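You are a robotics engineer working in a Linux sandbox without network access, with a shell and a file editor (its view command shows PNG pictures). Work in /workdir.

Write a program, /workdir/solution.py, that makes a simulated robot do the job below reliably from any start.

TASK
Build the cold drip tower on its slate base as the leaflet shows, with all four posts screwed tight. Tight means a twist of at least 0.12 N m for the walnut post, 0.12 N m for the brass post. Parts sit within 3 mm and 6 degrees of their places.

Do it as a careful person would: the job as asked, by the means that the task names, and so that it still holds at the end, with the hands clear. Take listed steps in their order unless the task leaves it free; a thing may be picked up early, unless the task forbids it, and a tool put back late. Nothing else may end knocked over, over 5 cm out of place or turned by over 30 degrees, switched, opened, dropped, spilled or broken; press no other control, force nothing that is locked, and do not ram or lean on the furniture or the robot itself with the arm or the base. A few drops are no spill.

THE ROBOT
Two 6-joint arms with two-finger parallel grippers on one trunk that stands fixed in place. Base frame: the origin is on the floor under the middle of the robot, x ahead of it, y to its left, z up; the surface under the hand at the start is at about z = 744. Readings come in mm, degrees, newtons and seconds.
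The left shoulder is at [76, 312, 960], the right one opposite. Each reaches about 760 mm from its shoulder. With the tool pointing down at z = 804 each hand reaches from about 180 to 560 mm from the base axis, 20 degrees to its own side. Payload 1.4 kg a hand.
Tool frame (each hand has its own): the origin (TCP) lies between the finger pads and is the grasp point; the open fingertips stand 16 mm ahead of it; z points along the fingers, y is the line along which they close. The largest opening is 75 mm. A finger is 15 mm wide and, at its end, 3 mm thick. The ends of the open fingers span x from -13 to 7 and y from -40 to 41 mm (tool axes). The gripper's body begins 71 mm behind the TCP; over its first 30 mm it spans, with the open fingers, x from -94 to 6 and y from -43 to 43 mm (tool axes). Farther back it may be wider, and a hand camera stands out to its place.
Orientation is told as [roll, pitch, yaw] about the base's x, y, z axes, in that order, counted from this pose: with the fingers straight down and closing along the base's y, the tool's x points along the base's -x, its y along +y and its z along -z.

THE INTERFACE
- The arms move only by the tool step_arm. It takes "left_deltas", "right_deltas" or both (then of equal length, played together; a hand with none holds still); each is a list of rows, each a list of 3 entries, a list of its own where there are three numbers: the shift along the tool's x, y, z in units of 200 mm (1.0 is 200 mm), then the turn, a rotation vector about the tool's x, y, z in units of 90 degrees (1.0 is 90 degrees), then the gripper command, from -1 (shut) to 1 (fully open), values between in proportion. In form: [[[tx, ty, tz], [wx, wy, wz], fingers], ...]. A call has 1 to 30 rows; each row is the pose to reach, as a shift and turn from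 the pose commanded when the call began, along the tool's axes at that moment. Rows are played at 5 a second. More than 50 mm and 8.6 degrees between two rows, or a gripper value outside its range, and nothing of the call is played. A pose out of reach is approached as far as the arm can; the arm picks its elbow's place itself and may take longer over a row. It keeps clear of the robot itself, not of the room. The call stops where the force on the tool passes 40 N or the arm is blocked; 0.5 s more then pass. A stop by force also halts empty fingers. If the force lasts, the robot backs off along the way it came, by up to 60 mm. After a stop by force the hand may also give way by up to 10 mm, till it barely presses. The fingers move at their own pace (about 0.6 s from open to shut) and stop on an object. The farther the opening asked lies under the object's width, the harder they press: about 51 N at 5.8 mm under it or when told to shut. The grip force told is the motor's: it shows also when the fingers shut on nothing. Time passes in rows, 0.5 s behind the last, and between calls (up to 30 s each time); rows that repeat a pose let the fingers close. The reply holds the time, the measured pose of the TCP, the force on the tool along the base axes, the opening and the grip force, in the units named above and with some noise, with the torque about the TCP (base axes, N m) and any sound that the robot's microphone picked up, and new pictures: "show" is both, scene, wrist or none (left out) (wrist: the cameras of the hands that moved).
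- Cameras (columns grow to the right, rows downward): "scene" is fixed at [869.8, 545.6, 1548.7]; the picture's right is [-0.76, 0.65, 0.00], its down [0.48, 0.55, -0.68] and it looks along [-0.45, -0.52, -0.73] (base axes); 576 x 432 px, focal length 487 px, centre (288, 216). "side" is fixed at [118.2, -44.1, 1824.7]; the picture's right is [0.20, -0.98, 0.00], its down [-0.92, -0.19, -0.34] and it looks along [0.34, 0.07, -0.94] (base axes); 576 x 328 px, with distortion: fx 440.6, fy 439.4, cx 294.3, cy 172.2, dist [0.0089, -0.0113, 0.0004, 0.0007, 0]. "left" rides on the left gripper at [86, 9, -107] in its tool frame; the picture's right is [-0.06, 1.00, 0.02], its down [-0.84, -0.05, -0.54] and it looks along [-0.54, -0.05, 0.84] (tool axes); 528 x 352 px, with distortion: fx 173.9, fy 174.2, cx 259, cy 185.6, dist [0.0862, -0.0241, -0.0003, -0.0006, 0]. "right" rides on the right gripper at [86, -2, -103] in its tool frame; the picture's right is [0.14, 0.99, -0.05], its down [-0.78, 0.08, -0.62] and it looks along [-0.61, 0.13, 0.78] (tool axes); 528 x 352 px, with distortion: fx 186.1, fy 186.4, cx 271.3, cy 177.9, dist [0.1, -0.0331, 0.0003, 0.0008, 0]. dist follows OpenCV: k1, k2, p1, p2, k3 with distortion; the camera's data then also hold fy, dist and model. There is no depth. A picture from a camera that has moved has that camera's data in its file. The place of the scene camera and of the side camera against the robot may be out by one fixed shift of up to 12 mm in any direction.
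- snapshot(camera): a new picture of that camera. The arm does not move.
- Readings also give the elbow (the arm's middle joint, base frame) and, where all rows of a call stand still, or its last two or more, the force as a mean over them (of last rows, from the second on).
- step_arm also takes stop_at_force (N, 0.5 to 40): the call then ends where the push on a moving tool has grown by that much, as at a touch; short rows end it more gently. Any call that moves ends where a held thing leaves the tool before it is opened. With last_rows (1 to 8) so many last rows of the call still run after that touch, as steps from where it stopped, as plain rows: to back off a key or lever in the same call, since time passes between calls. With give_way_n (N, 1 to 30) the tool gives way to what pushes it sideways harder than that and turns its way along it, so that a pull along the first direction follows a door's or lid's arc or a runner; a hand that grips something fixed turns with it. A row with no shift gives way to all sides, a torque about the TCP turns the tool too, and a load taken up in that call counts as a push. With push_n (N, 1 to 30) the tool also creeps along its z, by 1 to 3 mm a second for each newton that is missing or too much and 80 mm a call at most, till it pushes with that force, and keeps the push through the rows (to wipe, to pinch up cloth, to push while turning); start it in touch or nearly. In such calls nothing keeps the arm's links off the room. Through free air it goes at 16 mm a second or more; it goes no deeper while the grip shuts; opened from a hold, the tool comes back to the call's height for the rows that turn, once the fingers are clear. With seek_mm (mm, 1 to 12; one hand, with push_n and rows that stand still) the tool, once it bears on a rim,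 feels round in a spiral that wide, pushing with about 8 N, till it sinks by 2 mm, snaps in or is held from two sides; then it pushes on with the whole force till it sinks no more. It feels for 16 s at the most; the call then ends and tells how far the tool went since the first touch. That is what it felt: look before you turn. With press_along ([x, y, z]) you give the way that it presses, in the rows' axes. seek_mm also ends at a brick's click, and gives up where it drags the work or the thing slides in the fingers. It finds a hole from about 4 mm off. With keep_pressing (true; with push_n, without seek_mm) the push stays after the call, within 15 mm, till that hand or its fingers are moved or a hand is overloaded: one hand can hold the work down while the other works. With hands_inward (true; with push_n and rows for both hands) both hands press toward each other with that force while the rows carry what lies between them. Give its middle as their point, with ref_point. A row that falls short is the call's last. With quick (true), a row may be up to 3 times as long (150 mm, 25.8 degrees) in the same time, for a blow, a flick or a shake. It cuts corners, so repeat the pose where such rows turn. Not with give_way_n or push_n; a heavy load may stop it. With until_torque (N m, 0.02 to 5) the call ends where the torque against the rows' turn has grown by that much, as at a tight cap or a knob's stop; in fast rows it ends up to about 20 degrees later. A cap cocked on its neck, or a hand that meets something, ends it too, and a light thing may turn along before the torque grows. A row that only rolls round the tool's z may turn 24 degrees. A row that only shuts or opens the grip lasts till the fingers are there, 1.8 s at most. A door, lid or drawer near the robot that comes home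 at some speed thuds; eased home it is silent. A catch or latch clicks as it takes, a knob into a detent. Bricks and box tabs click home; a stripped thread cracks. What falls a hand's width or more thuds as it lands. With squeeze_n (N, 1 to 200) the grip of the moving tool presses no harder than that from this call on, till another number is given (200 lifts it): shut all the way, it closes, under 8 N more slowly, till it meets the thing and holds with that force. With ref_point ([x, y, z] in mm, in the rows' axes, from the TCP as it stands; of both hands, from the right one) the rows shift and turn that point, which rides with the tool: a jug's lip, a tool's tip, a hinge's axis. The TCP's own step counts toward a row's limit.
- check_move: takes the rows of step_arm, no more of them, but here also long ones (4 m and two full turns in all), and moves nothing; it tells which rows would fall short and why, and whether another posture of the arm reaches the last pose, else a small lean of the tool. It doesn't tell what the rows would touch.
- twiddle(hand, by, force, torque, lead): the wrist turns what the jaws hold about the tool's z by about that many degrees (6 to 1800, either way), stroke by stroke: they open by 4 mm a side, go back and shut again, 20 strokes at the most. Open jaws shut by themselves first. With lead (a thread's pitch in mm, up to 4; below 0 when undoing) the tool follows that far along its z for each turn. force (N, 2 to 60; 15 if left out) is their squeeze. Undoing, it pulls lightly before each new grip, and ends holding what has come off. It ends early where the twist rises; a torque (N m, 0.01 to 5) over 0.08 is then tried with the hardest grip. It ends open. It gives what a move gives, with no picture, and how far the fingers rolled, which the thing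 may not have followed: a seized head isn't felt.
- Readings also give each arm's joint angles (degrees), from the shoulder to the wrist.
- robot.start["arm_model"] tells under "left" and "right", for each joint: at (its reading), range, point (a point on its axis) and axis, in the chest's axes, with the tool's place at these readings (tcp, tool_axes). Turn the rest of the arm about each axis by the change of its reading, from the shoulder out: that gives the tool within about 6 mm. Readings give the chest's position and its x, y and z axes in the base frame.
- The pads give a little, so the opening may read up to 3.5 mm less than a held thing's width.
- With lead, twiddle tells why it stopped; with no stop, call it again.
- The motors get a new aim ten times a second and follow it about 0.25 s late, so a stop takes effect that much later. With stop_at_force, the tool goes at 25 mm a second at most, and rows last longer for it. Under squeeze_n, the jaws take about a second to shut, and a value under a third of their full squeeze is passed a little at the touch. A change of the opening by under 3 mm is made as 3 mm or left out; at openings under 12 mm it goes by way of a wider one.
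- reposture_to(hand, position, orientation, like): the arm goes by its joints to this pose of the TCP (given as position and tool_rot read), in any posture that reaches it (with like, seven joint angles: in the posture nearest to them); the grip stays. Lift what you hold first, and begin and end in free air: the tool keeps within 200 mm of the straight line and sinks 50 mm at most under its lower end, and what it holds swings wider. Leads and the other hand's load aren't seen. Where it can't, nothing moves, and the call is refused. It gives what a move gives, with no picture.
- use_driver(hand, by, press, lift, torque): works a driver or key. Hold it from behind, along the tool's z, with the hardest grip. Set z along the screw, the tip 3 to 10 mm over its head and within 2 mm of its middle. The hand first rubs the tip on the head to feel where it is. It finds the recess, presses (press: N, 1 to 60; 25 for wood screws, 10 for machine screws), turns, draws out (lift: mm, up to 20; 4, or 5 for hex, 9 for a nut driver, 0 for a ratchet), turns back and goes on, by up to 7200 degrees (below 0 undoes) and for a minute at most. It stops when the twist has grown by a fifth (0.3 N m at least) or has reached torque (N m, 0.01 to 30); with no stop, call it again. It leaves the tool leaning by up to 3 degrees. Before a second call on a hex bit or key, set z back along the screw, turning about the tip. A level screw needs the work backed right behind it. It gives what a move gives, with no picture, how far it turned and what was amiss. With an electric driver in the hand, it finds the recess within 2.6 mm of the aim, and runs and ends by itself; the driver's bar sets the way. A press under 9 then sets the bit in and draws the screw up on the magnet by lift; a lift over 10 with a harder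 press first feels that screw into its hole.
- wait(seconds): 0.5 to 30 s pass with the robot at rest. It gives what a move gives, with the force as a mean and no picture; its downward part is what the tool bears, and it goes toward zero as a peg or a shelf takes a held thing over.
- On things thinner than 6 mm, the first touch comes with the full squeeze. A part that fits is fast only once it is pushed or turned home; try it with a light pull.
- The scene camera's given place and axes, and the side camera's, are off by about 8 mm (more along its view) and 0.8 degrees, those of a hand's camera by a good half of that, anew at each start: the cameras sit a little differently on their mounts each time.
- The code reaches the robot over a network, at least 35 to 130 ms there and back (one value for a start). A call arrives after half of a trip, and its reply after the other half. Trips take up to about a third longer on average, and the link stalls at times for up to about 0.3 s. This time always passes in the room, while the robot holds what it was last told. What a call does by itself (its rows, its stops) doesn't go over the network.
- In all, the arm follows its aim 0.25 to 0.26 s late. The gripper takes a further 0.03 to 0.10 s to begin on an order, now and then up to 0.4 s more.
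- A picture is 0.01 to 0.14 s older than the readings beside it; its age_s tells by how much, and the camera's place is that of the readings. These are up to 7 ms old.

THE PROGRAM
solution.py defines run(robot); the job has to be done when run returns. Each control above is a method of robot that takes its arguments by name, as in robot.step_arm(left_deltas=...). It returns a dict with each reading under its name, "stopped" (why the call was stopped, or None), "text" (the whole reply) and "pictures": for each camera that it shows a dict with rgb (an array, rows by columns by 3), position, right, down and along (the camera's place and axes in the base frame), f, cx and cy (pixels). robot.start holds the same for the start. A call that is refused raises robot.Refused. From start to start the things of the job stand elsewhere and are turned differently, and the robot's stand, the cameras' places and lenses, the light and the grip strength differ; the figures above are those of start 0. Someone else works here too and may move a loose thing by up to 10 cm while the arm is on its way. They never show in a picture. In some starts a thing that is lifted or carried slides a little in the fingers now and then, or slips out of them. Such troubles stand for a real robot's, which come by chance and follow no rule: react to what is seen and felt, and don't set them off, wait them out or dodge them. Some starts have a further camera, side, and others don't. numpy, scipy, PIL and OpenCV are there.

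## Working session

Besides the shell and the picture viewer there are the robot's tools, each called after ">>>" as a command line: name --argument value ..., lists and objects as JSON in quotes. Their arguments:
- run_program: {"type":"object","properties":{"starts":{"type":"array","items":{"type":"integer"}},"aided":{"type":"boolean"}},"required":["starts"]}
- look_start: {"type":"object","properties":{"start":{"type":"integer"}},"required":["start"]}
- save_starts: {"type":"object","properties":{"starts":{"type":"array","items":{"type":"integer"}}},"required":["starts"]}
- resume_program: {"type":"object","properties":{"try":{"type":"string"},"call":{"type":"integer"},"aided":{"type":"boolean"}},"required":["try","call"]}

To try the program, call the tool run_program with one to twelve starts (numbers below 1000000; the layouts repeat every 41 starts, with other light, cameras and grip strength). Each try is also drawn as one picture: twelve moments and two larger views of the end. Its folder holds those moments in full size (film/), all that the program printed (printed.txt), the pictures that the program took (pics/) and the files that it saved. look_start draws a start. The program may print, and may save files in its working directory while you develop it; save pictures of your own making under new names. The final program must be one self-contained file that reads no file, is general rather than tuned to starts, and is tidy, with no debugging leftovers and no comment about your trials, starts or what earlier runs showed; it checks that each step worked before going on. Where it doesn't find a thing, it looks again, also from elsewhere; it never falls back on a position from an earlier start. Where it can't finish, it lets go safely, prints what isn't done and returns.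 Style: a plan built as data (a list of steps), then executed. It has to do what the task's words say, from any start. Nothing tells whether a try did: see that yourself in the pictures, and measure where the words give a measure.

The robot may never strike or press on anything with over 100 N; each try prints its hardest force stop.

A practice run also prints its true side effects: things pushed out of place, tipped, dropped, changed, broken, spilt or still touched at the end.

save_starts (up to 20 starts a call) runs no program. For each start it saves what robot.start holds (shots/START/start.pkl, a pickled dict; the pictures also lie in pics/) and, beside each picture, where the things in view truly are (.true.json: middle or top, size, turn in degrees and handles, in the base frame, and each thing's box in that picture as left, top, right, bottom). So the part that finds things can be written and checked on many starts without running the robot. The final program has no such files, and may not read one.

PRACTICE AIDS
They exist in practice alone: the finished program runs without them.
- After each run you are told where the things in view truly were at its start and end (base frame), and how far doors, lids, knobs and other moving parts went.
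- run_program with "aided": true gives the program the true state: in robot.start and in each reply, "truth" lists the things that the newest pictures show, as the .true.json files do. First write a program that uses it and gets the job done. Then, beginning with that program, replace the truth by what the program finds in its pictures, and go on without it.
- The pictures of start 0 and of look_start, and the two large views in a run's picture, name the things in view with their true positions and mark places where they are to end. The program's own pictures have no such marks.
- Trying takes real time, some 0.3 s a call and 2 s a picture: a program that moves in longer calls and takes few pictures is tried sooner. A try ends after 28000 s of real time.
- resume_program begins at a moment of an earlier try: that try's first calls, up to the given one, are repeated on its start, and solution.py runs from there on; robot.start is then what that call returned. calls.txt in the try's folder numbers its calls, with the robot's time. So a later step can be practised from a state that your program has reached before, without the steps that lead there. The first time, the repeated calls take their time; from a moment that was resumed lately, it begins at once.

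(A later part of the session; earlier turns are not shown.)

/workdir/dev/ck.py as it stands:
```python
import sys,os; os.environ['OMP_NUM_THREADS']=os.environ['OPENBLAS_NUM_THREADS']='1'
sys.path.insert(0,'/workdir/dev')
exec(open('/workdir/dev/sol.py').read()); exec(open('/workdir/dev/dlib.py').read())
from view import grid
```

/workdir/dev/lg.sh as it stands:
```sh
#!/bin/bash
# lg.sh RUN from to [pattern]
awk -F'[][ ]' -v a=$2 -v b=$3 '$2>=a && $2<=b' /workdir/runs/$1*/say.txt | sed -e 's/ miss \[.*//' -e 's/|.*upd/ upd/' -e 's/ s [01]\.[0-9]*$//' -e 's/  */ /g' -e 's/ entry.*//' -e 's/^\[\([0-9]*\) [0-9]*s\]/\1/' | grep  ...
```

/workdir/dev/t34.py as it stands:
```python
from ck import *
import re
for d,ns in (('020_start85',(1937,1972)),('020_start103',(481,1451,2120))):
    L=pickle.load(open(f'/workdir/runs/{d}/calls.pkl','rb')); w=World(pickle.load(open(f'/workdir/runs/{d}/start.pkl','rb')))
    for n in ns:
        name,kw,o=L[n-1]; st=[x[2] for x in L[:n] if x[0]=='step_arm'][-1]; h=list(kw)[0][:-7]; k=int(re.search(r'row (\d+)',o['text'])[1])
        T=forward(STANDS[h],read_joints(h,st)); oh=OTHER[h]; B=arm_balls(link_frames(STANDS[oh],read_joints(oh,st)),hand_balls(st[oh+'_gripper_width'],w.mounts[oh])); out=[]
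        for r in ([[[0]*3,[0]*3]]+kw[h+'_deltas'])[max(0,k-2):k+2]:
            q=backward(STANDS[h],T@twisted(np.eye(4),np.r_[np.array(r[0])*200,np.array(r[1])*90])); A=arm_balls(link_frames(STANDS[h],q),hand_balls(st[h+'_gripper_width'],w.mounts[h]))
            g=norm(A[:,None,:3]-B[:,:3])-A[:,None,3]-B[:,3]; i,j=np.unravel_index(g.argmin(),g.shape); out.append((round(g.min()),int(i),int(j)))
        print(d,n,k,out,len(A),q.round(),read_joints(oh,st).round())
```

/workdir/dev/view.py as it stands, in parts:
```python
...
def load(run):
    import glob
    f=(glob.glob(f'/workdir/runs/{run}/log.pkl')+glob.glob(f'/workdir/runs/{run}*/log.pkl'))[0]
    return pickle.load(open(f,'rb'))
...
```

```bash
cd /workdir/dev; grep -h SHORT ../runs/020_start85/say.txt | cut -c1-60 | sed -n '6,7p'; sed -i 's/(1937,1972)/(1937,1976)/' t34.py; python3 t34.py;  ./lg.sh 020_start101 1730 1926 "(travel|settle|follow|feel|lower) l|SHORT|STEP|FAIL" | tail -22 | cut -c1-90; python3 - <<'E'
import pickle
L=pickle.load(open('/workdir/runs/020_start101/calls.pkl','rb'))
for n in (1858,1859,1861): o=L[n-1][2]; print(n,L[n-1][0],o['left_position'],o['left_joint angles'])
E
```

```text
020_start85 1937 7 [(40, 10, 105), (36, 10, 105), (35, 9, 105), (28, 9, 105)] 106 [ 53.  52.  -6. -23. -22. -28.] [-30.  33. -40.  67.  -3.   1.]
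1784 follow l 6 [ 1. -1.5 1.5 0. 0. -0.1] tz 0.11
1786 settle l [ 1.2 -0.1 0.6 0.1 -0.2 -0.2]
1789 follow l 5 [ 2.9 0.7 2.1 -0.1 -0.4 -0.2] tz 0.09
1791 settle l [ 1.6 1. 1.6 -0.1 -0.3 0. ]
1793 settle l [-0.1 -0.8 0.6 -0.1 -0. 0. ]
1797 follow l 10 [-0.2 0.4 0. 0. 0.3 -0.2] tz 0.06
1803 travel l 2 [ 453. 26. 1030.] [-0.9 -0.6 1. 0.1 0.2 -0.2]
1807 settle l [-0.3 0. 0.4 0.1 0.1 0.1]
1811 settle l [-0.3 -0.7 -1.8 0.3 0.3 -0.1]
1815 feel l 6 1.0 [-0.3 0.7 1.2 0. -0.2 -0.2] 47.4
1821 follow l 10 [ 0.9 0.9 -2.4 0.2 0.2 0.1] tz -0.09
1823 STEP blue glass
1825 travel l 1 [ 259. 460. 1002.] [-1. 0.2 2. 0.2 -0.1 -0. ]
1855 travel l 1 [ 510. 137. 1078.] [-0.5 -1.8 2.7 -0.1 -0.3 -0.1]
1858 FAILED the right arm was stopped: stopped in row 5 (right hand): the held thing left 
1865 travel l 1 [ 243. 459. 1007.] [-16.8 -1.4 7.4 0.2 1.1 1.5]
1873 travel l 2 [ 457. -183. 919.] [-2.8 3.7 0.8 0. 1.3 1.6]
1876 travel l 2 [622. -58. 929.] [-2.9 9.8 -1.5 0.2 0.7 1.9]
1879 travel l 2 [ 447. -158. 925.] [-7. 0.8 -0.4 -0.2 1.3 0.8]
1882 travel l 1 [ 418. -199. 916.] [-1.9 2.6 -3.8 0.4 1.4 1.6]
1887 travel l 2 [ 243. 459. 1006.] [-16.6 -1. 6.2 0.3 1.3 1.5]
1925 travel l 1 [ 522. 131. 1096.] [-5.5 6.1 -2.3 0. 1.3 1.6]
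1858 step_arm [521.6, 136.1, 1085.3] [15.8, 10.6, 0.0, 84.9, 29.1, 76.3, -9.5]
1859 reposture_to [521.6, 136.1, 1085.3] [15.8, 10.6, 0.0, 84.9, 29.1, 76.3, -9.4]
1861 step_arm [521.6, 136.1, 1085.3] [15.8, 10.6, 0.0, 84.9, 29.1, 76.3, -9.4]Traceback (most recent call last):
  File "/workdir/dev/t34.py", line 6, in <module>
    name,kw,o=L[n-1]; st=[x[2] for x in L[:n] if x[0]=='step_arm'][-1]; h=list(kw)[0][:-7]; k=int(re.search(r'row (\d+)',o['text'])[1])
                                                                                                  ~~~~~~~~~~~~~~~~~~~~~~~~~~~~~~~~~^^^
TypeError: 'NoneType' object is not subscriptable
```

```bash
cd /workdir && ls . src dev runs | head -150 && wc -l src/*.py && cat src/a*.py src/e*.py
```

```text
.:
dev
pics
runs
shots
solution.py
src
start0
tmp

dev:
a3.py
boxpnp.py
build.py
calls.py
ck.py
dlib.py
e1.py
e2.py
e3.py
e4.py
e5.py
est.py
evt.py
fake.py
fitfinger.py
fitk.py
lg.sh
lim.py
mont.py
off.py
plot.py
rec.py
rect.py
sba.py
sol.py
sub.py
t1.py
t10.py
t11.py
t12.py
t13.py
t14.py
t15.py
t16.py
t17.py
t18.py
t19.py
t2.py
t20.py
t21.py
t22.py
t23.py
t24.py
t25.py
t26.py
t27.py
t28.py
t29.py
t3.py
t30.py
t31.py
t32.py
t33.py
t34.py
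t4.py
t5.py
t6.py
t7.py
t8.py
t9.py
tr.py
view.py
x1.py
x2.py
x3.py
x4.py
x5.py
xlib.py

runs:
004_start82
005_start1
005_start14
005_start4
006_start1
007_start1
008_start1
009_start82
010_start41
010_start43
010_start47
010_start49
010_start52
010_start56
010_start58
010_start69
010_start72
010_start74
010_start76
010_start81
011_start43
011_start47
011_start81
012_start81
013_start81
014_start81
015_start81
016_start43
016_start52
016_start69
016_start81
018_start1
018_start10
018_start11
018_start12
018_start2
018_start3
018_start4
018_start5
018_start6
018_start7
018_start8
018_start9
019_start3
020_start101
020_start103
020_start104
020_start108
020_start43
020_start52
020_start69
020_start81
020_start85
020_start87
020_start94
020_start98
off

src:
a_geometry.py
b_shapes.py
c_vision.py
d_finding.py
e_motion.py
f_planning.py
g_plan.py
h_looking.py
i_building.py
   202 src/a_geometry.py
   309 src/b_shapes.py
   577 src/c_vision.py
   382 src/d_finding.py
   179 src/e_motion.py
   293 src/f_planning.py
    36 src/g_plan.py
   157 src/h_looking.py
   361 src/i_building.py
  2496 total
"""Builds the cold drip tower on its slate base.

The hand cameras calibrate the arms and locate the parts by fitting shape models
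to edges. PLAN lists the leaflet's steps; each is carried out and then checked.
Lengths are in mm, angles in degrees, poses are 4 x 4 matrices in the base frame.
"""
import re
from contextlib import suppress
from copy import copy
from dataclasses import dataclass
from itertools import combinations, product

import cv2
import numpy as np
from scipy.spatial import cKDTree
from scipy.spatial.transform import Rotation

# ---------------------------------------------------------------- geometry

RAD = np.pi / 180
EX, EY, EZ = np.eye(3)


class Failed(Exception):
    """An action did not have the result it was meant to have."""


class Missed(Failed):
    """The pictures do not show a thing where it is believed to be."""

    def __init__(self, thing):
        super().__init__(f"the {thing.shape.name} is not seen where it should be")
        self.thing = thing


def norm(v):
    return np.sqrt(np.sum(np.square(v), axis=-1))


def unit(v):
    return v / np.maximum(norm(v), 1e-12)[..., None]


def shift(offset):
    offset = np.asarray(offset, float)
    pose = np.tile(np.eye(4), offset.shape[:-1] + (1, 1))
    pose[..., :3, 3] = offset
    return pose


def turn(axis, angle=1.0):
    vector = np.asarray(angle, float)[..., None] * axis * RAD
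    pose = shift(np.zeros_like(vector))
    matrix = Rotation.from_rotvec(vector.reshape(-1, 3)).as_matrix()
    pose[..., :3, :3] = matrix.reshape(vector.shape + (3,))
    return pose


def inverse(pose):
    return np.linalg.inv(pose)


def attitude_of(pose):
    return shift(-pose[..., :3, 3]) @ pose


def rotated(pose, vectors):
    return np.asarray(vectors, float) @ np.swapaxes(pose[..., :3, :3], -1, -2)


def placed(pose, points):
    origin = pose[..., :3, 3]
    return rotated(pose, points) + (origin if np.ndim(points) == 1 else origin[..., None, :])


def raised(pose, height):
    return shift(np.multiply.outer(height, EZ)) @ pose


def backed(tool, distance):
    return tool @ shift(np.multiply.outer(distance, -EZ))


def twisted(pose, twist):
    """The pose shifted by twist[:3] and turned about its origin by twist[3:]."""
    result = turn(twist[..., 3:]) @ pose
    result[..., :3, 3] = pose[..., :3, 3] + twist[..., :3]
    return result


def twist_between(start, end):
    angle = Rotation.from_matrix(end[:3, :3] @ start[:3, :3].T).as_rotvec() / RAD
    return np.r_[end[:3, 3] - start[:3, 3], angle]


def twist_transfer(source, target):
    """Matrix that restates a twist about one point as a twist about another."""
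    matrix = np.eye(6)
    matrix[:3, 3:] = np.cross(np.eye(3), target - source).T * RAD
    return matrix


def lean(pose):
    return np.arccos(np.clip(pose[..., 2, 2], -1, 1)) / RAD


def is_lying(pose):
    return 45 < lean(pose) < 135


def heading(vector):
    return np.arctan2(vector[..., 1], vector[..., 0]) / RAD


def aligned(pose, direction):
    """The pose turned by the least angle that points its z along the direction."""
    axis = np.cross(pose[:3, 2], direction)
    angle = np.arctan2(norm(axis), pose[:3, 2] @ direction) / RAD
    return twisted(pose, np.r_[0, 0, 0, unit(axis) * angle])


# -------------------------------------------------------------- kinematics

SIDE = {"left": 1, "right": -1}
OTHER = {"left": "right", "right": "left"}
STANDS = {hand: shift((60, 300 * side, 960)) for hand, side in SIDE.items()}
JOINT_AXES = np.array([EZ, EY, EY, EY, EZ, EX])
LINKS = np.array([(0, 0, 0), (20, 0, 0), (0, 0, 264), (245, 0, 60), (74, 0, 0), (0, 0, 0)])
FLANGE = shift((166.25, 0, -44)) @ turn(EY, 90)
JOINT_LOW = np.array([-140, -88, -74, -88, -88, -118])
JOINT_HIGH = np.array([140, 118, 85, 88, 88, 118])
FULL_OPENING = 75.0
LINK_MASSES = [(1, 1.3, (0, 0, 132)), (2, 1.0, (122, 0, 45)), (3, 0.45, (60, 0, 45)),
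               (4, 0.4, (20, 0, 0)), (5, 0.7, (75, 0, -5))]


def link_frames(stand, joints):
    """Frames of the six links and of the tool."""
    frames = [stand]
    for k in range(6):
        frames.append(frames[-1] @ shift(LINKS[k]) @ turn(JOINT_AXES[k], joints[..., k]))
    return np.stack(frames[1:] + [frames[-1] @ FLANGE], axis=-3)


def forward(stand, joints):
    return link_frames(stand, joints)[..., 6, :, :]


def backward(stand, pose):
    """Joint angles for a tool pose; beyond reach the elbow ends outside its range."""
    wrist = inverse(stand) @ pose @ inverse(FLANGE)
    centre = wrist[..., :3, 3]
    swing = heading(centre)
    m = turn(EZ, -swing) @ wrist
    pitch = np.arctan2(-m[..., 2, 0], m[..., 0, 0])
    x = norm(centre[..., :2]) - LINKS[1, 0] - LINKS[4, 0] * np.cos(pitch)
    z = centre[..., 2] + LINKS[4, 0] * np.sin(pitch)
    upper, lower = norm(LINKS[2]), norm(LINKS[3])
    bend = np.arccos(np.clip((x * x + z * z - upper ** 2 - lower ** 2) / (2 * upper * lower), -1, 1))
    lift = np.arctan2(x, z) - np.arctan2(lower * np.sin(bend), upper + lower * np.cos(bend))
    elbow = bend - np.arctan2(LINKS[3, 0], LINKS[3, 2])
    return np.stack([swing * RAD, lift, elbow, pitch - lift - elbow,
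                     np.arcsin(np.clip(m[..., 1, 0], -1, 1)),
                     np.arctan2(-m[..., 1, 2], m[..., 1, 1])], axis=-1) / RAD


def joint_room(joints):
    return np.minimum(joints - JOINT_LOW, JOINT_HIGH - joints).min(axis=-1)


def jacobian(frames):
    """Twist of the tool for one degree at each joint."""
    axes = np.einsum("kij,kj->ki", frames[:6, :3, :3], JOINT_AXES)
    return np.r_[np.cross(axes, frames[6, :3, 3] - frames[:6, :3, 3]).T * RAD, axes.T]


def gravity_torques(joints):
    frames = link_frames(np.eye(4), joints)
    levers = np.cross(np.einsum("kij,kj->ki", frames[:6, :3, :3], JOINT_AXES), EZ)
    torques = np.zeros(6)
    for link, mass, centre in LINK_MASSES:
        moments = np.sum((placed(frames[link], centre) - frames[:6, :3, 3]) * levers, axis=1)
        torques[:link + 1] += 0.00981 * mass * moments[:link + 1]
    return torques


def read_pose(hand, reply):
    roll, pitch, yaw = reply[hand + "_tool_rot"]
    attitude = turn(EZ, yaw) @ turn(EY, pitch) @ turn(EX, roll) @ turn(EY, 180)
    return shift(reply[hand + "_position"]) @ attitude


def read_joints(hand, reply):
    """The joint readings, sharpened by the finer reading of the tool's pose."""
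    told, side = reply[hand + "_joint angles"], SIDE[hand]
    joints = np.array([-side * told[0], told[1], told[3] - 90, told[4],
                       side * (told[5] - 90), -side * told[6]])
    weights = np.repeat([0.3, 1.0], 3)
    frames = link_frames(STANDS[hand], joints)
    slope = jacobian(frames) * weights[:, None]
    miss = twist_between(frames[6], read_pose(hand, reply)) * weights
    return joints + np.linalg.solve(slope.T @ slope + np.eye(6), slope.T @ miss)
# ------------------------------------------------------------------ motion

# Of each joint: degrees of friction, bare and per N m of load, of give per N m, and of droop.
BARE_FRICTION = np.array([0.39, 0.35, 0.3, 0.7, 0.84, 0.9])
LOAD_FRICTION = np.array([0, 0.11, 0.11, 0.3, 0.6, 0])
SOFTNESS = np.array([0.7, 0.7, 0.7, 2.9, 5.7, 5.7])
DROOP = np.array([0, 0.25, 0.22, 0, 0, 0])
SHAKE_SIGNS = np.array([1, 1, -1, 1, -1, 1])
MOST_ROWS = 30


def friction(joints):
    """By how much each joint's command has to lead before the joint moves."""
    return BARE_FRICTION + LOAD_FRICTION * np.abs(gravity_torques(joints))


def tool_pose(place, azimuth, tilt):
    """The tool at a place, with its fingers tilted from straight down toward the azimuth."""
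    return shift(place) @ turn(EZ, azimuth) @ turn(EY, 180 - np.asarray(tilt))


def line_between(start, end, count):
    return twisted(start, np.outer(np.arange(1, count + 1) / count, twist_between(start, end)))


def row_sizes(poses):
    """Each step between the poses, as a share of what one row may do."""
    steps = inverse(poses[:-1]) @ poses[1:]
    return np.maximum(norm(steps[:, :3, 3]) / 50, Rotation.from_matrix(steps[:, :3, :3]).magnitude() / RAD / 8.6)


class Arms:
    """Moves the soft, sticky arms to true poses, and takes their cameras' pictures."""

    def __init__(self, robot, world):
        self.robot, self.world = robot, world
        self.commands = {hand: read_joints(hand, robot.start) for hand in SIDE}
        self.openings = dict.fromkeys(SIDE, FULL_OPENING)
        self.droops = dict.fromkeys(SIDE, DROOP)
        self.postures = {hand: posture_of(hand, robot.start, self.commands[hand]) for hand in SIDE}
        self.reply, self.views, self.adrift = robot.start, {}, set()

    def joints(self, hand):
        return self.world.true_joints(hand, self.postures[hand])

    def tool(self, hand):
        return self.world.tool(hand, self.postures[hand])

    def offsets(self, hand):
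        """How much the true joint angles exceed the readings."""
        return self.world.offsets(hand, self.postures[hand].joints, self.postures[hand].terms)

    def readings_for(self, hand, joints):
        """What the joints read when they truly stand at these angles."""
        return joints - [self.world.offsets(hand, near, error_terms(near, near)) for near in joints - self.offsets(hand)]

    def readings_at(self, hand, poses):
        return self.readings_for(hand, backward(self.world.stands[hand], poses))

    def _note(self, reply):
        self.reply = reply
        self.postures = {hand: posture_of(hand, reply, self.commands[hand]) for hand in SIDE}

    def _resume(self, hand):
        """After a stop the arm's command is unknown; set it anew to where the arm is."""
        self.commands[hand] = self.postures[hand].joints
        with suppress(self.robot.Refused):
            self._note(self.robot.reposture_to(
                hand=hand, position=self.reply[hand + "_position"], orientation=self.reply[hand + "_tool_rot"],
                like=self.reply[hand + "_joint angles"]))
            self.adrift.remove(hand)

    def _rows(self, hand, commands, openings):
        """The rows for joint commands; those that are just out of reach are drawn toward the last one."""
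        commands, fingers = commands.copy(), np.clip(2 * openings / FULL_OPENING - 1, -1, 1).tolist()
        for _ in range(5):
            moves = inverse(forward(STANDS[hand], self.commands[hand])) @ forward(STANDS[hand], commands)
            twists = [twist_between(np.eye(4), move) for move in moves]
            rows = {hand + "_deltas": [[(twist[:3] / 200).tolist(), (twist[3:] / 90).tolist(), value]
                                       for twist, value in zip(twists, fingers)]}
            short = re.search(r"fall short: row (\d[\d, ]*)", self.robot.check_move(**rows)["text"])
            if not short:
                return rows
            numbers = [int(number) - 1 for number in re.findall(r"\d+", short[1])]
            commands[numbers] += np.clip(commands[-1] - commands[numbers], -0.6, 0.6)
        raise Failed(f"a move of the {hand} arm is out of reach")

    def move(self, hand, commands, opening=None, **options):
        """Send joint commands as rows; a new opening is ordered from the second row on."""
        opening = self.openings[hand] if opening is None else opening
        if hand in self.adrift:
            self._resume(hand)
        way = np.array([self.commands[hand], *commands])
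        counts = (row_sizes(forward(STANDS[hand], way)) / 0.9).astype(int)
        commands = np.concatenate([np.linspace(a, b, count + 2)[1:] for a, b, count in zip(way, way[1:], counts)])
        for first in range(0, len(commands), MOST_ROWS):
            part = commands[first:first + MOST_ROWS]
            try:
                rows = self._rows(hand, part, np.r_[self.openings[hand], np.full(len(part) - 1, opening)])
                reply = self.robot.step_arm(**rows, **options)
            except self.robot.Refused as refusal:
                raise Failed(f"a move of the {hand} arm was refused: {refusal}") from refusal
            stopped = reply["stopped"] or ("out of reach" if "out of reach" in reply["text"] else None)
            self.commands[hand], self.openings[hand] = read_joints(hand, reply) if stopped else part[-1], opening
            self._note(reply)
            if stopped:
                self.adrift.add(hand)
                raise Failed(f"the {hand} arm was stopped: {stopped}")

    def _leading(self, hand, joints):
        """Commands that run ahead of a way through true joint angles by the joints' friction."""
        anchor, pull, commands = self.postures[hand].joints, np.zeros(6), []
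        for reading in self.readings_for(hand, joints):
            moving = np.abs(reading - anchor) > 0.05
            pull, anchor = np.where(moving, np.sign(reading - anchor), pull), np.where(moving, reading, anchor)
            commands.append(reading + pull * friction(reading) - self.droops[hand])
        return commands

    def travel(self, hand, corners, pace=0.62):
        """Go through true joint angles, easing in and out."""
        corners = [self.joints(hand), *corners]
        way = np.concatenate([np.linspace(a, b, 40) for a, b in zip(corners, corners[1:])])
        gone = np.r_[0, np.cumsum(row_sizes(forward(STANDS[hand], way)) + 1e-6)]
        count = int(gone[-1] / pace) + 3
        speeds = np.minimum(np.minimum(np.arange(count), np.arange(count)[::-1]) + 1, 3)
        marks = np.cumsum(speeds) / speeds.sum() * gone[-1]
        commands = self._leading(hand, np.transpose([np.interp(marks, gone, column) for column in way.T]))
        self.move(hand, commands + commands[-1:])

    def follow(self, hand, poses):
        commands = self._leading(hand, backward(self.world.stands[hand], poses))
        self.move(hand, commands + commands[-1:])

    def glide(self, hand, *poses, step=8.0):
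        """Go along straight lines through true poses."""
        way = [self.tool(hand)]
        for pose in poses:
            twist = twist_between(way[-1], pose)
            way.extend(line_between(way[-1], pose, int(max(norm(twist[:3]) / step, norm(twist[3:]) / min(step, 7))) + 1))
        self.follow(hand, np.array(way[1:]))

    def _shake(self, hand, goals, sizes):
        """Go through joint readings with a shake that frees the joints from their friction; returns the miss."""
        shake = np.outer(sizes * np.resize((1, 1, -1, -1), len(sizes)), SHAKE_SIGNS * friction(goals[-1]))
        self.move(hand, goals - self.droops[hand] + shake)
        return self.postures[hand].joints - goals[-1]

    def settle(self, hand, pose, learning=0.0):
        """Come to rest on a nearby pose; in free air the miss tells how the arm droops."""
        miss = self._shake(hand, self.readings_at(hand, pose[None]), np.r_[np.linspace(2, 0.8, 16), 0])
        self.droops[hand] = self.droops[hand] + learning * np.clip(miss, -0.6, 0.6)

    def lower(self, hand, pose, gap, depth):
        """Sink slowly from `gap` above a pose to `depth` below it."""
        count = min(MOST_ROWS - 9, int(gap + depth) + 1)
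        heights = np.interp(np.arange(count + 9), (-1, count), (gap, -depth))
        sizes = np.r_[np.full(count, 1.6), np.linspace(1.5, 0.8, 8), 0]
        self._shake(hand, self.readings_at(hand, raised(pose, heights)), sizes)

    def feel(self, hand, pose, gap, depth, radius):
        """The same, but at the pose the hand feels round in a circle, bearing straight down with a light load."""
        rows = np.arange(MOST_ROWS)
        heights = np.interp(rows, (-1, 4, 19, 23), (gap, -1.5, -1.5, -depth))
        circle = turn(EZ, 52 * rows)[:, :3, 0] * np.interp(rows, (5, 12, 19, 22), (0, radius, radius, 0))[:, None]
        goals = self.readings_at(hand, shift(circle) @ raised(pose, heights))
        rise = jacobian(link_frames(STANDS[hand], goals[5]))[2]
        load = np.outer(np.interp(rows, (4, 7, 19, 23), (0, -4, -4, 0)), SOFTNESS * rise / (SOFTNESS @ rise ** 2))
        self._shake(hand, goals + load, np.interp(rows, (21, 28, 29), (1.6, 0.8, 0)))

    def grip(self, hand, opening, **options):
        """Let the arm rest where it is and move the fingers; returns the opening that they reach."""
        self.move(hand, [self.postures[hand].joints - self.droops[hand]] * 3, opening, **options)
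        return self.postures[hand].opening

    def look(self, hand):
        picture = self.robot.snapshot(camera=hand)["pictures"][hand]
        self.views[hand] = view = View(hand, picture, dict(self.postures))
        self.world.aim(view)
        return view
```

```bash
cd /workdir && cat src/g*.py src/h*.py
```

```text
# -------------------------------------------------------------------- plan

@dataclass(frozen=True)
class Step:
    """Put a part on earlier ones, at x and z in their frames; the other heights are those of a Seat."""
    name: str
    shape: Shape
    on: list
    x: float
    z: float
    entry: float
    clear: float = 0.0
    drop: float = 0.0
    screwed: bool = False


PLAN = [
    Step("cork coaster", COASTER, ["base"], 0, BASE_TOP, 3.5, drop=4),
    Step("first walnut post", WALNUT_POST, ["base"], WALNUT_X, BASE_TOP, 11, drop=4, screwed=True),
    Step("second walnut post", WALNUT_POST, ["base"], -WALNUT_X, BASE_TOP, 11, drop=4, screwed=True),
    Step("glass server", SERVER, ["cork coaster"], 0, COASTER.height, 0),
    Step("long deck", LONG_DECK, ["first walnut post", "second walnut post"], 0, WALNUT_TOP, 10.5),
    Step("first brass post", BRASS_POST, ["long deck"], BRASS_X, DECK_TOP, 11, drop=4, screwed=True),
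    Step("second brass post", BRASS_POST, ["long deck"], -BRASS_X, DECK_TOP, 11, drop=4, screwed=True),
    Step("lower seat ring", RING, ["long deck"], 0, DECK_TOP - 7.8, 7.8, drop=5),
    Step("amber glass", AMBER_GLASS, ["lower seat ring"], 0, RING.height - 13.8, 13.8),
    Step("white filter", FILTER, ["amber glass"], 0, GLASS_FLOOR, AMBER_GLASS.height - GLASS_FLOOR, drop=3),
    Step("drip spreader", SPREADER, ["amber glass"], 0, AMBER_GLASS.height - 4.2, 4.2, drop=3),
    Step("short deck", SHORT_DECK, ["first brass post", "second brass post"], 0, BRASS_TOP, 23),
    Step("upper seat ring", RING, ["short deck"], 0, DECK_TOP - 7.8, 7.8, drop=5),
    Step("blue glass", BLUE_GLASS, ["upper seat ring"], 0, RING.height - 13.8, 13.8),
    Step("drip nozzle", NOZZLE, ["blue glass"], 0, GLASS_FLOOR - 27, 27, BLUE_GLASS.height - GLASS_FLOOR + 27, drop=17),
    Step("walnut cover", COVER, ["blue glass"], 0, BLUE_GLASS.height - 4.5, 4.5),
    Step("first finial", FINIAL, ["first brass post"], 0, BRASS_TOP + DECK_TOP, 11, drop=3),
    Step("second finial", FINIAL, ["second brass post"], 0, BRASS_TOP + DECK_TOP, 11, drop=3),
]
# ----------------------------------------------------------------- looking

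# Places in free air from which the left hand surveys the table: x, y, z, azimuth and tilt.
LOOKOUTS = [(270, 440, 945, 0, 0), (400, 450, 940, -20, 5), (490, 400, 940, -60, 10), (480, 260, 940, 0, 20),
            (520, 330, 940, 60, 15), (370, 250, 940, 40, 0), (260, 250, 940, 0, -5), (260, 60, 940, -10, 0),
            (380, 60, 940, -70, 0), (470, 100, 940, 40, 10), (520, 60, 1000, -30, 45), (450, 150, 1080, -50, 40)]
REST = (260, 460, 1000, 30, 0)
LEAST_SHARE, GONE_SHARE = 0.5, 0.3
NEAR = 140.0


def lookout(hand, x, y, z, azimuth, tilt):
    return tool_pose((x, y * SIDE[hand], z), azimuth * SIDE[hand], tilt)


class Watcher:
    """Brings the hand cameras to where they see something, and keeps the world model true."""

    def __init__(self, world, arms, planner):
        self.world, self.arms, self.planner = world, arms, planner
        self.least_share = LEAST_SHARE
        self.forgotten, self.doubted = [], []

    def route(self, hand, pose):
        return self.planner.route(hand, backward(self.world.stands[hand], pose))

    def go(self, hand, pose):
        corners = self.route(hand, pose) or self.route(hand, pose)
        if not corners:
            raise Failed(f"no free way was found for the {hand} arm")
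        self.arms.travel(hand, corners)

    def park(self, hand):
        rest = lookout(hand, *REST)
        if norm(twist_between(self.arms.tool(hand), rest)) > 45:
            self.go(hand, rest)
        if self.arms.openings[hand] < FULL_OPENING and hand in self.free_hands():
            self.arms.grip(hand, FULL_OPENING)

    def free_hands(self):
        return [hand for hand in SIDE if all(thing.holder != hand for thing in self.world.things)]

    def middle(self, thing):
        return placed(self.world.pose_of(thing, self.arms.postures), EZ * thing.shape.height * self.world.scale / 2)

    def survey(self, shapes):
        views = []
        for hand in sorted(SIDE, key=lambda hand: -self.arms.tool(hand)[2, 3]):
            tool = self.arms.tool(hand)
            self.arms.glide(hand, raised(tool, max(0, 960 - tool[2, 3])), lookout(hand, *REST), step=30)
        for hand, place in product(SIDE, LOOKOUTS + [REST]):
            with suppress(Failed):
                self.arms.glide(hand, lookout(hand, *place), step=35)
            views.append(self.arms.look(hand))
        survey(self.world, views, shapes)
        self.world.covariance *= 4

    def watch(self, hand, target, eyes, steepness, lowest=75, other_way=()):
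        """Bring a camera to see the target, clear of the other hand's way; returns whether that was possible."""
        other = OTHER[hand]
        joints = [self.arms.joints(other)] + [backward(self.world.stands[other], pose) for pose in other_way]
        other_arm = self.planner.balls_at(other, np.array(joints)).reshape(-1, 4)
        for _ in range(3):
            viewpoint = self.planner.viewpoint(hand, target, other_arm, eyes, steepness, lowest)
            corners = viewpoint is not None and self.planner.route(hand, viewpoint)
            if corners:
                self.arms.travel(hand, corners)
                return True
        return False

    def observe(self, hands, wanted):
        """Take pictures and fit the wanted things and their neighbours; returns the shown shares."""
        things = [t for t in self.world.things if t in wanted
                  or norm((self.middle(t) - self.middle(wanted[0]))[:2]) < NEAR + t.shape.radius]
        return track(self.world, [self.arms.look(hand) for hand in hands], things, wanted, self.least_share)

    def expect(self, hands, wanted):
        """The same, but the wanted things have to be there; returns the least of their shares."""
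        shares = self.observe(hands, wanted)
        for thing in wanted:
            if shares.get(thing, 1) < self.least_share - (0.15 if thing.holder or thing.parent else 0):
                raise Missed(thing)
        return min(shares.get(thing, 1) for thing in wanted)

    def examine(self, thing):
        """Look afresh at a thing that has been put on another, from two sides at once."""
        self.world.loosen(thing.slot, (1.5, 1.5, 2, 2, 2, 1))
        hands = []
        for hand in self.free_hands():
            eyes = [(self.arms.tool(side) @ self.world.mounts[side])[:3, 3] for side in SIDE]
            if self.watch(hand, self.middle(thing), eyes, 20):
                hands.append(hand)
        self.expect(hands or self.free_hands(), [thing, thing.parent])

    def look_around(self, where):
        views, target = [], np.r_[where[:2], self.world.table + 30]
        for hand in self.free_hands():
            if where[1] * SIDE[hand] > -200 or len(self.free_hands()) == 1:
                for steepness in (75, 45, 60, 45):
                    if self.watch(hand, target, [view.eye for view in views], steepness, lowest=170):
                        views.append(self.arms.look(hand))
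                self.park(hand)
        return views

    def look_everywhere(self):
        views = []
        for hand in self.free_hands():
            for place in LOOKOUTS + self.planner.random.uniform(-1, 1, (len(LOOKOUTS), 5)) * (30, 60, 10, 30, 5):
                joints = backward(self.world.stands[hand], lookout(hand, *place))
                if (self.planner.room(hand, joints) > 3
                        and self.planner.clearance(hand, joints, self.planner.tool_balls(hand)) > 1.5 * TRAVEL_GAP):
                    self.go(hand, lookout(hand, *place))
                    views.append(self.arms.look(hand))
            self.park(hand)
        return views

    def forget(self, thing):
        """Take a thing out of the world; a place that has misled twice is passed over from then on."""
        self.world.things.remove(thing)
        ghost = Thing(thing.shape, self.world.pose_of(thing, self.arms.postures), thing.slot)
        if any(t.shape is ghost.shape and norm((t.pose - ghost.pose)[:3, 3]) < 12 for t in self.forgotten):
            self.world.phantoms.append(ghost)
        self.forgotten.append(ghost)

    def seek(self, shapes, where=None):
        """Look for parts around a place, or all over the table."""
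        for hand in self.free_hands():
            self.park(hand)
        views = self.look_everywhere() if where is None else self.look_around(where)
        if views and shapes == [BASE]:
            find_base_again(Finder(self.world, views))
        elif views:
            find_parts(Finder(self.world, views), shapes, where)

    def inspect(self, thing, hand, eyes, loose):
        """Whether a part is where it is believed to be; it and its loose neighbours are sought anew if not."""
        where, shares = self.middle(thing), {}
        for looker, steepness in ((hand, 45), (hand, 70), (OTHER[hand], 45)):
            self.park(OTHER[looker])
            if self.watch(looker, where, eyes, steepness, lowest=100):
                shares = self.observe([looker], [thing])
                eyes = [self.arms.views[looker].eye]
            if thing in shares and not GONE_SHARE < shares[thing] < self.least_share:
                break
        there = shares.get(thing, 0) >= self.least_share
        gone = [t for t in loose
                if (not there if t is thing else shares.get(t, 1) < GONE_SHARE and t not in self.doubted)]
        for other in gone:
            self.forget(other)
        if gone:
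            known = list(self.world.things)
            self.seek([other.shape for other in gone], where)
            found = [t.shape for t in self.world.things if t not in known]
            kept = [t for t in gone if t is not thing and t.shape not in found]
            self.world.things += kept
            self.doubted += kept
        return there
```

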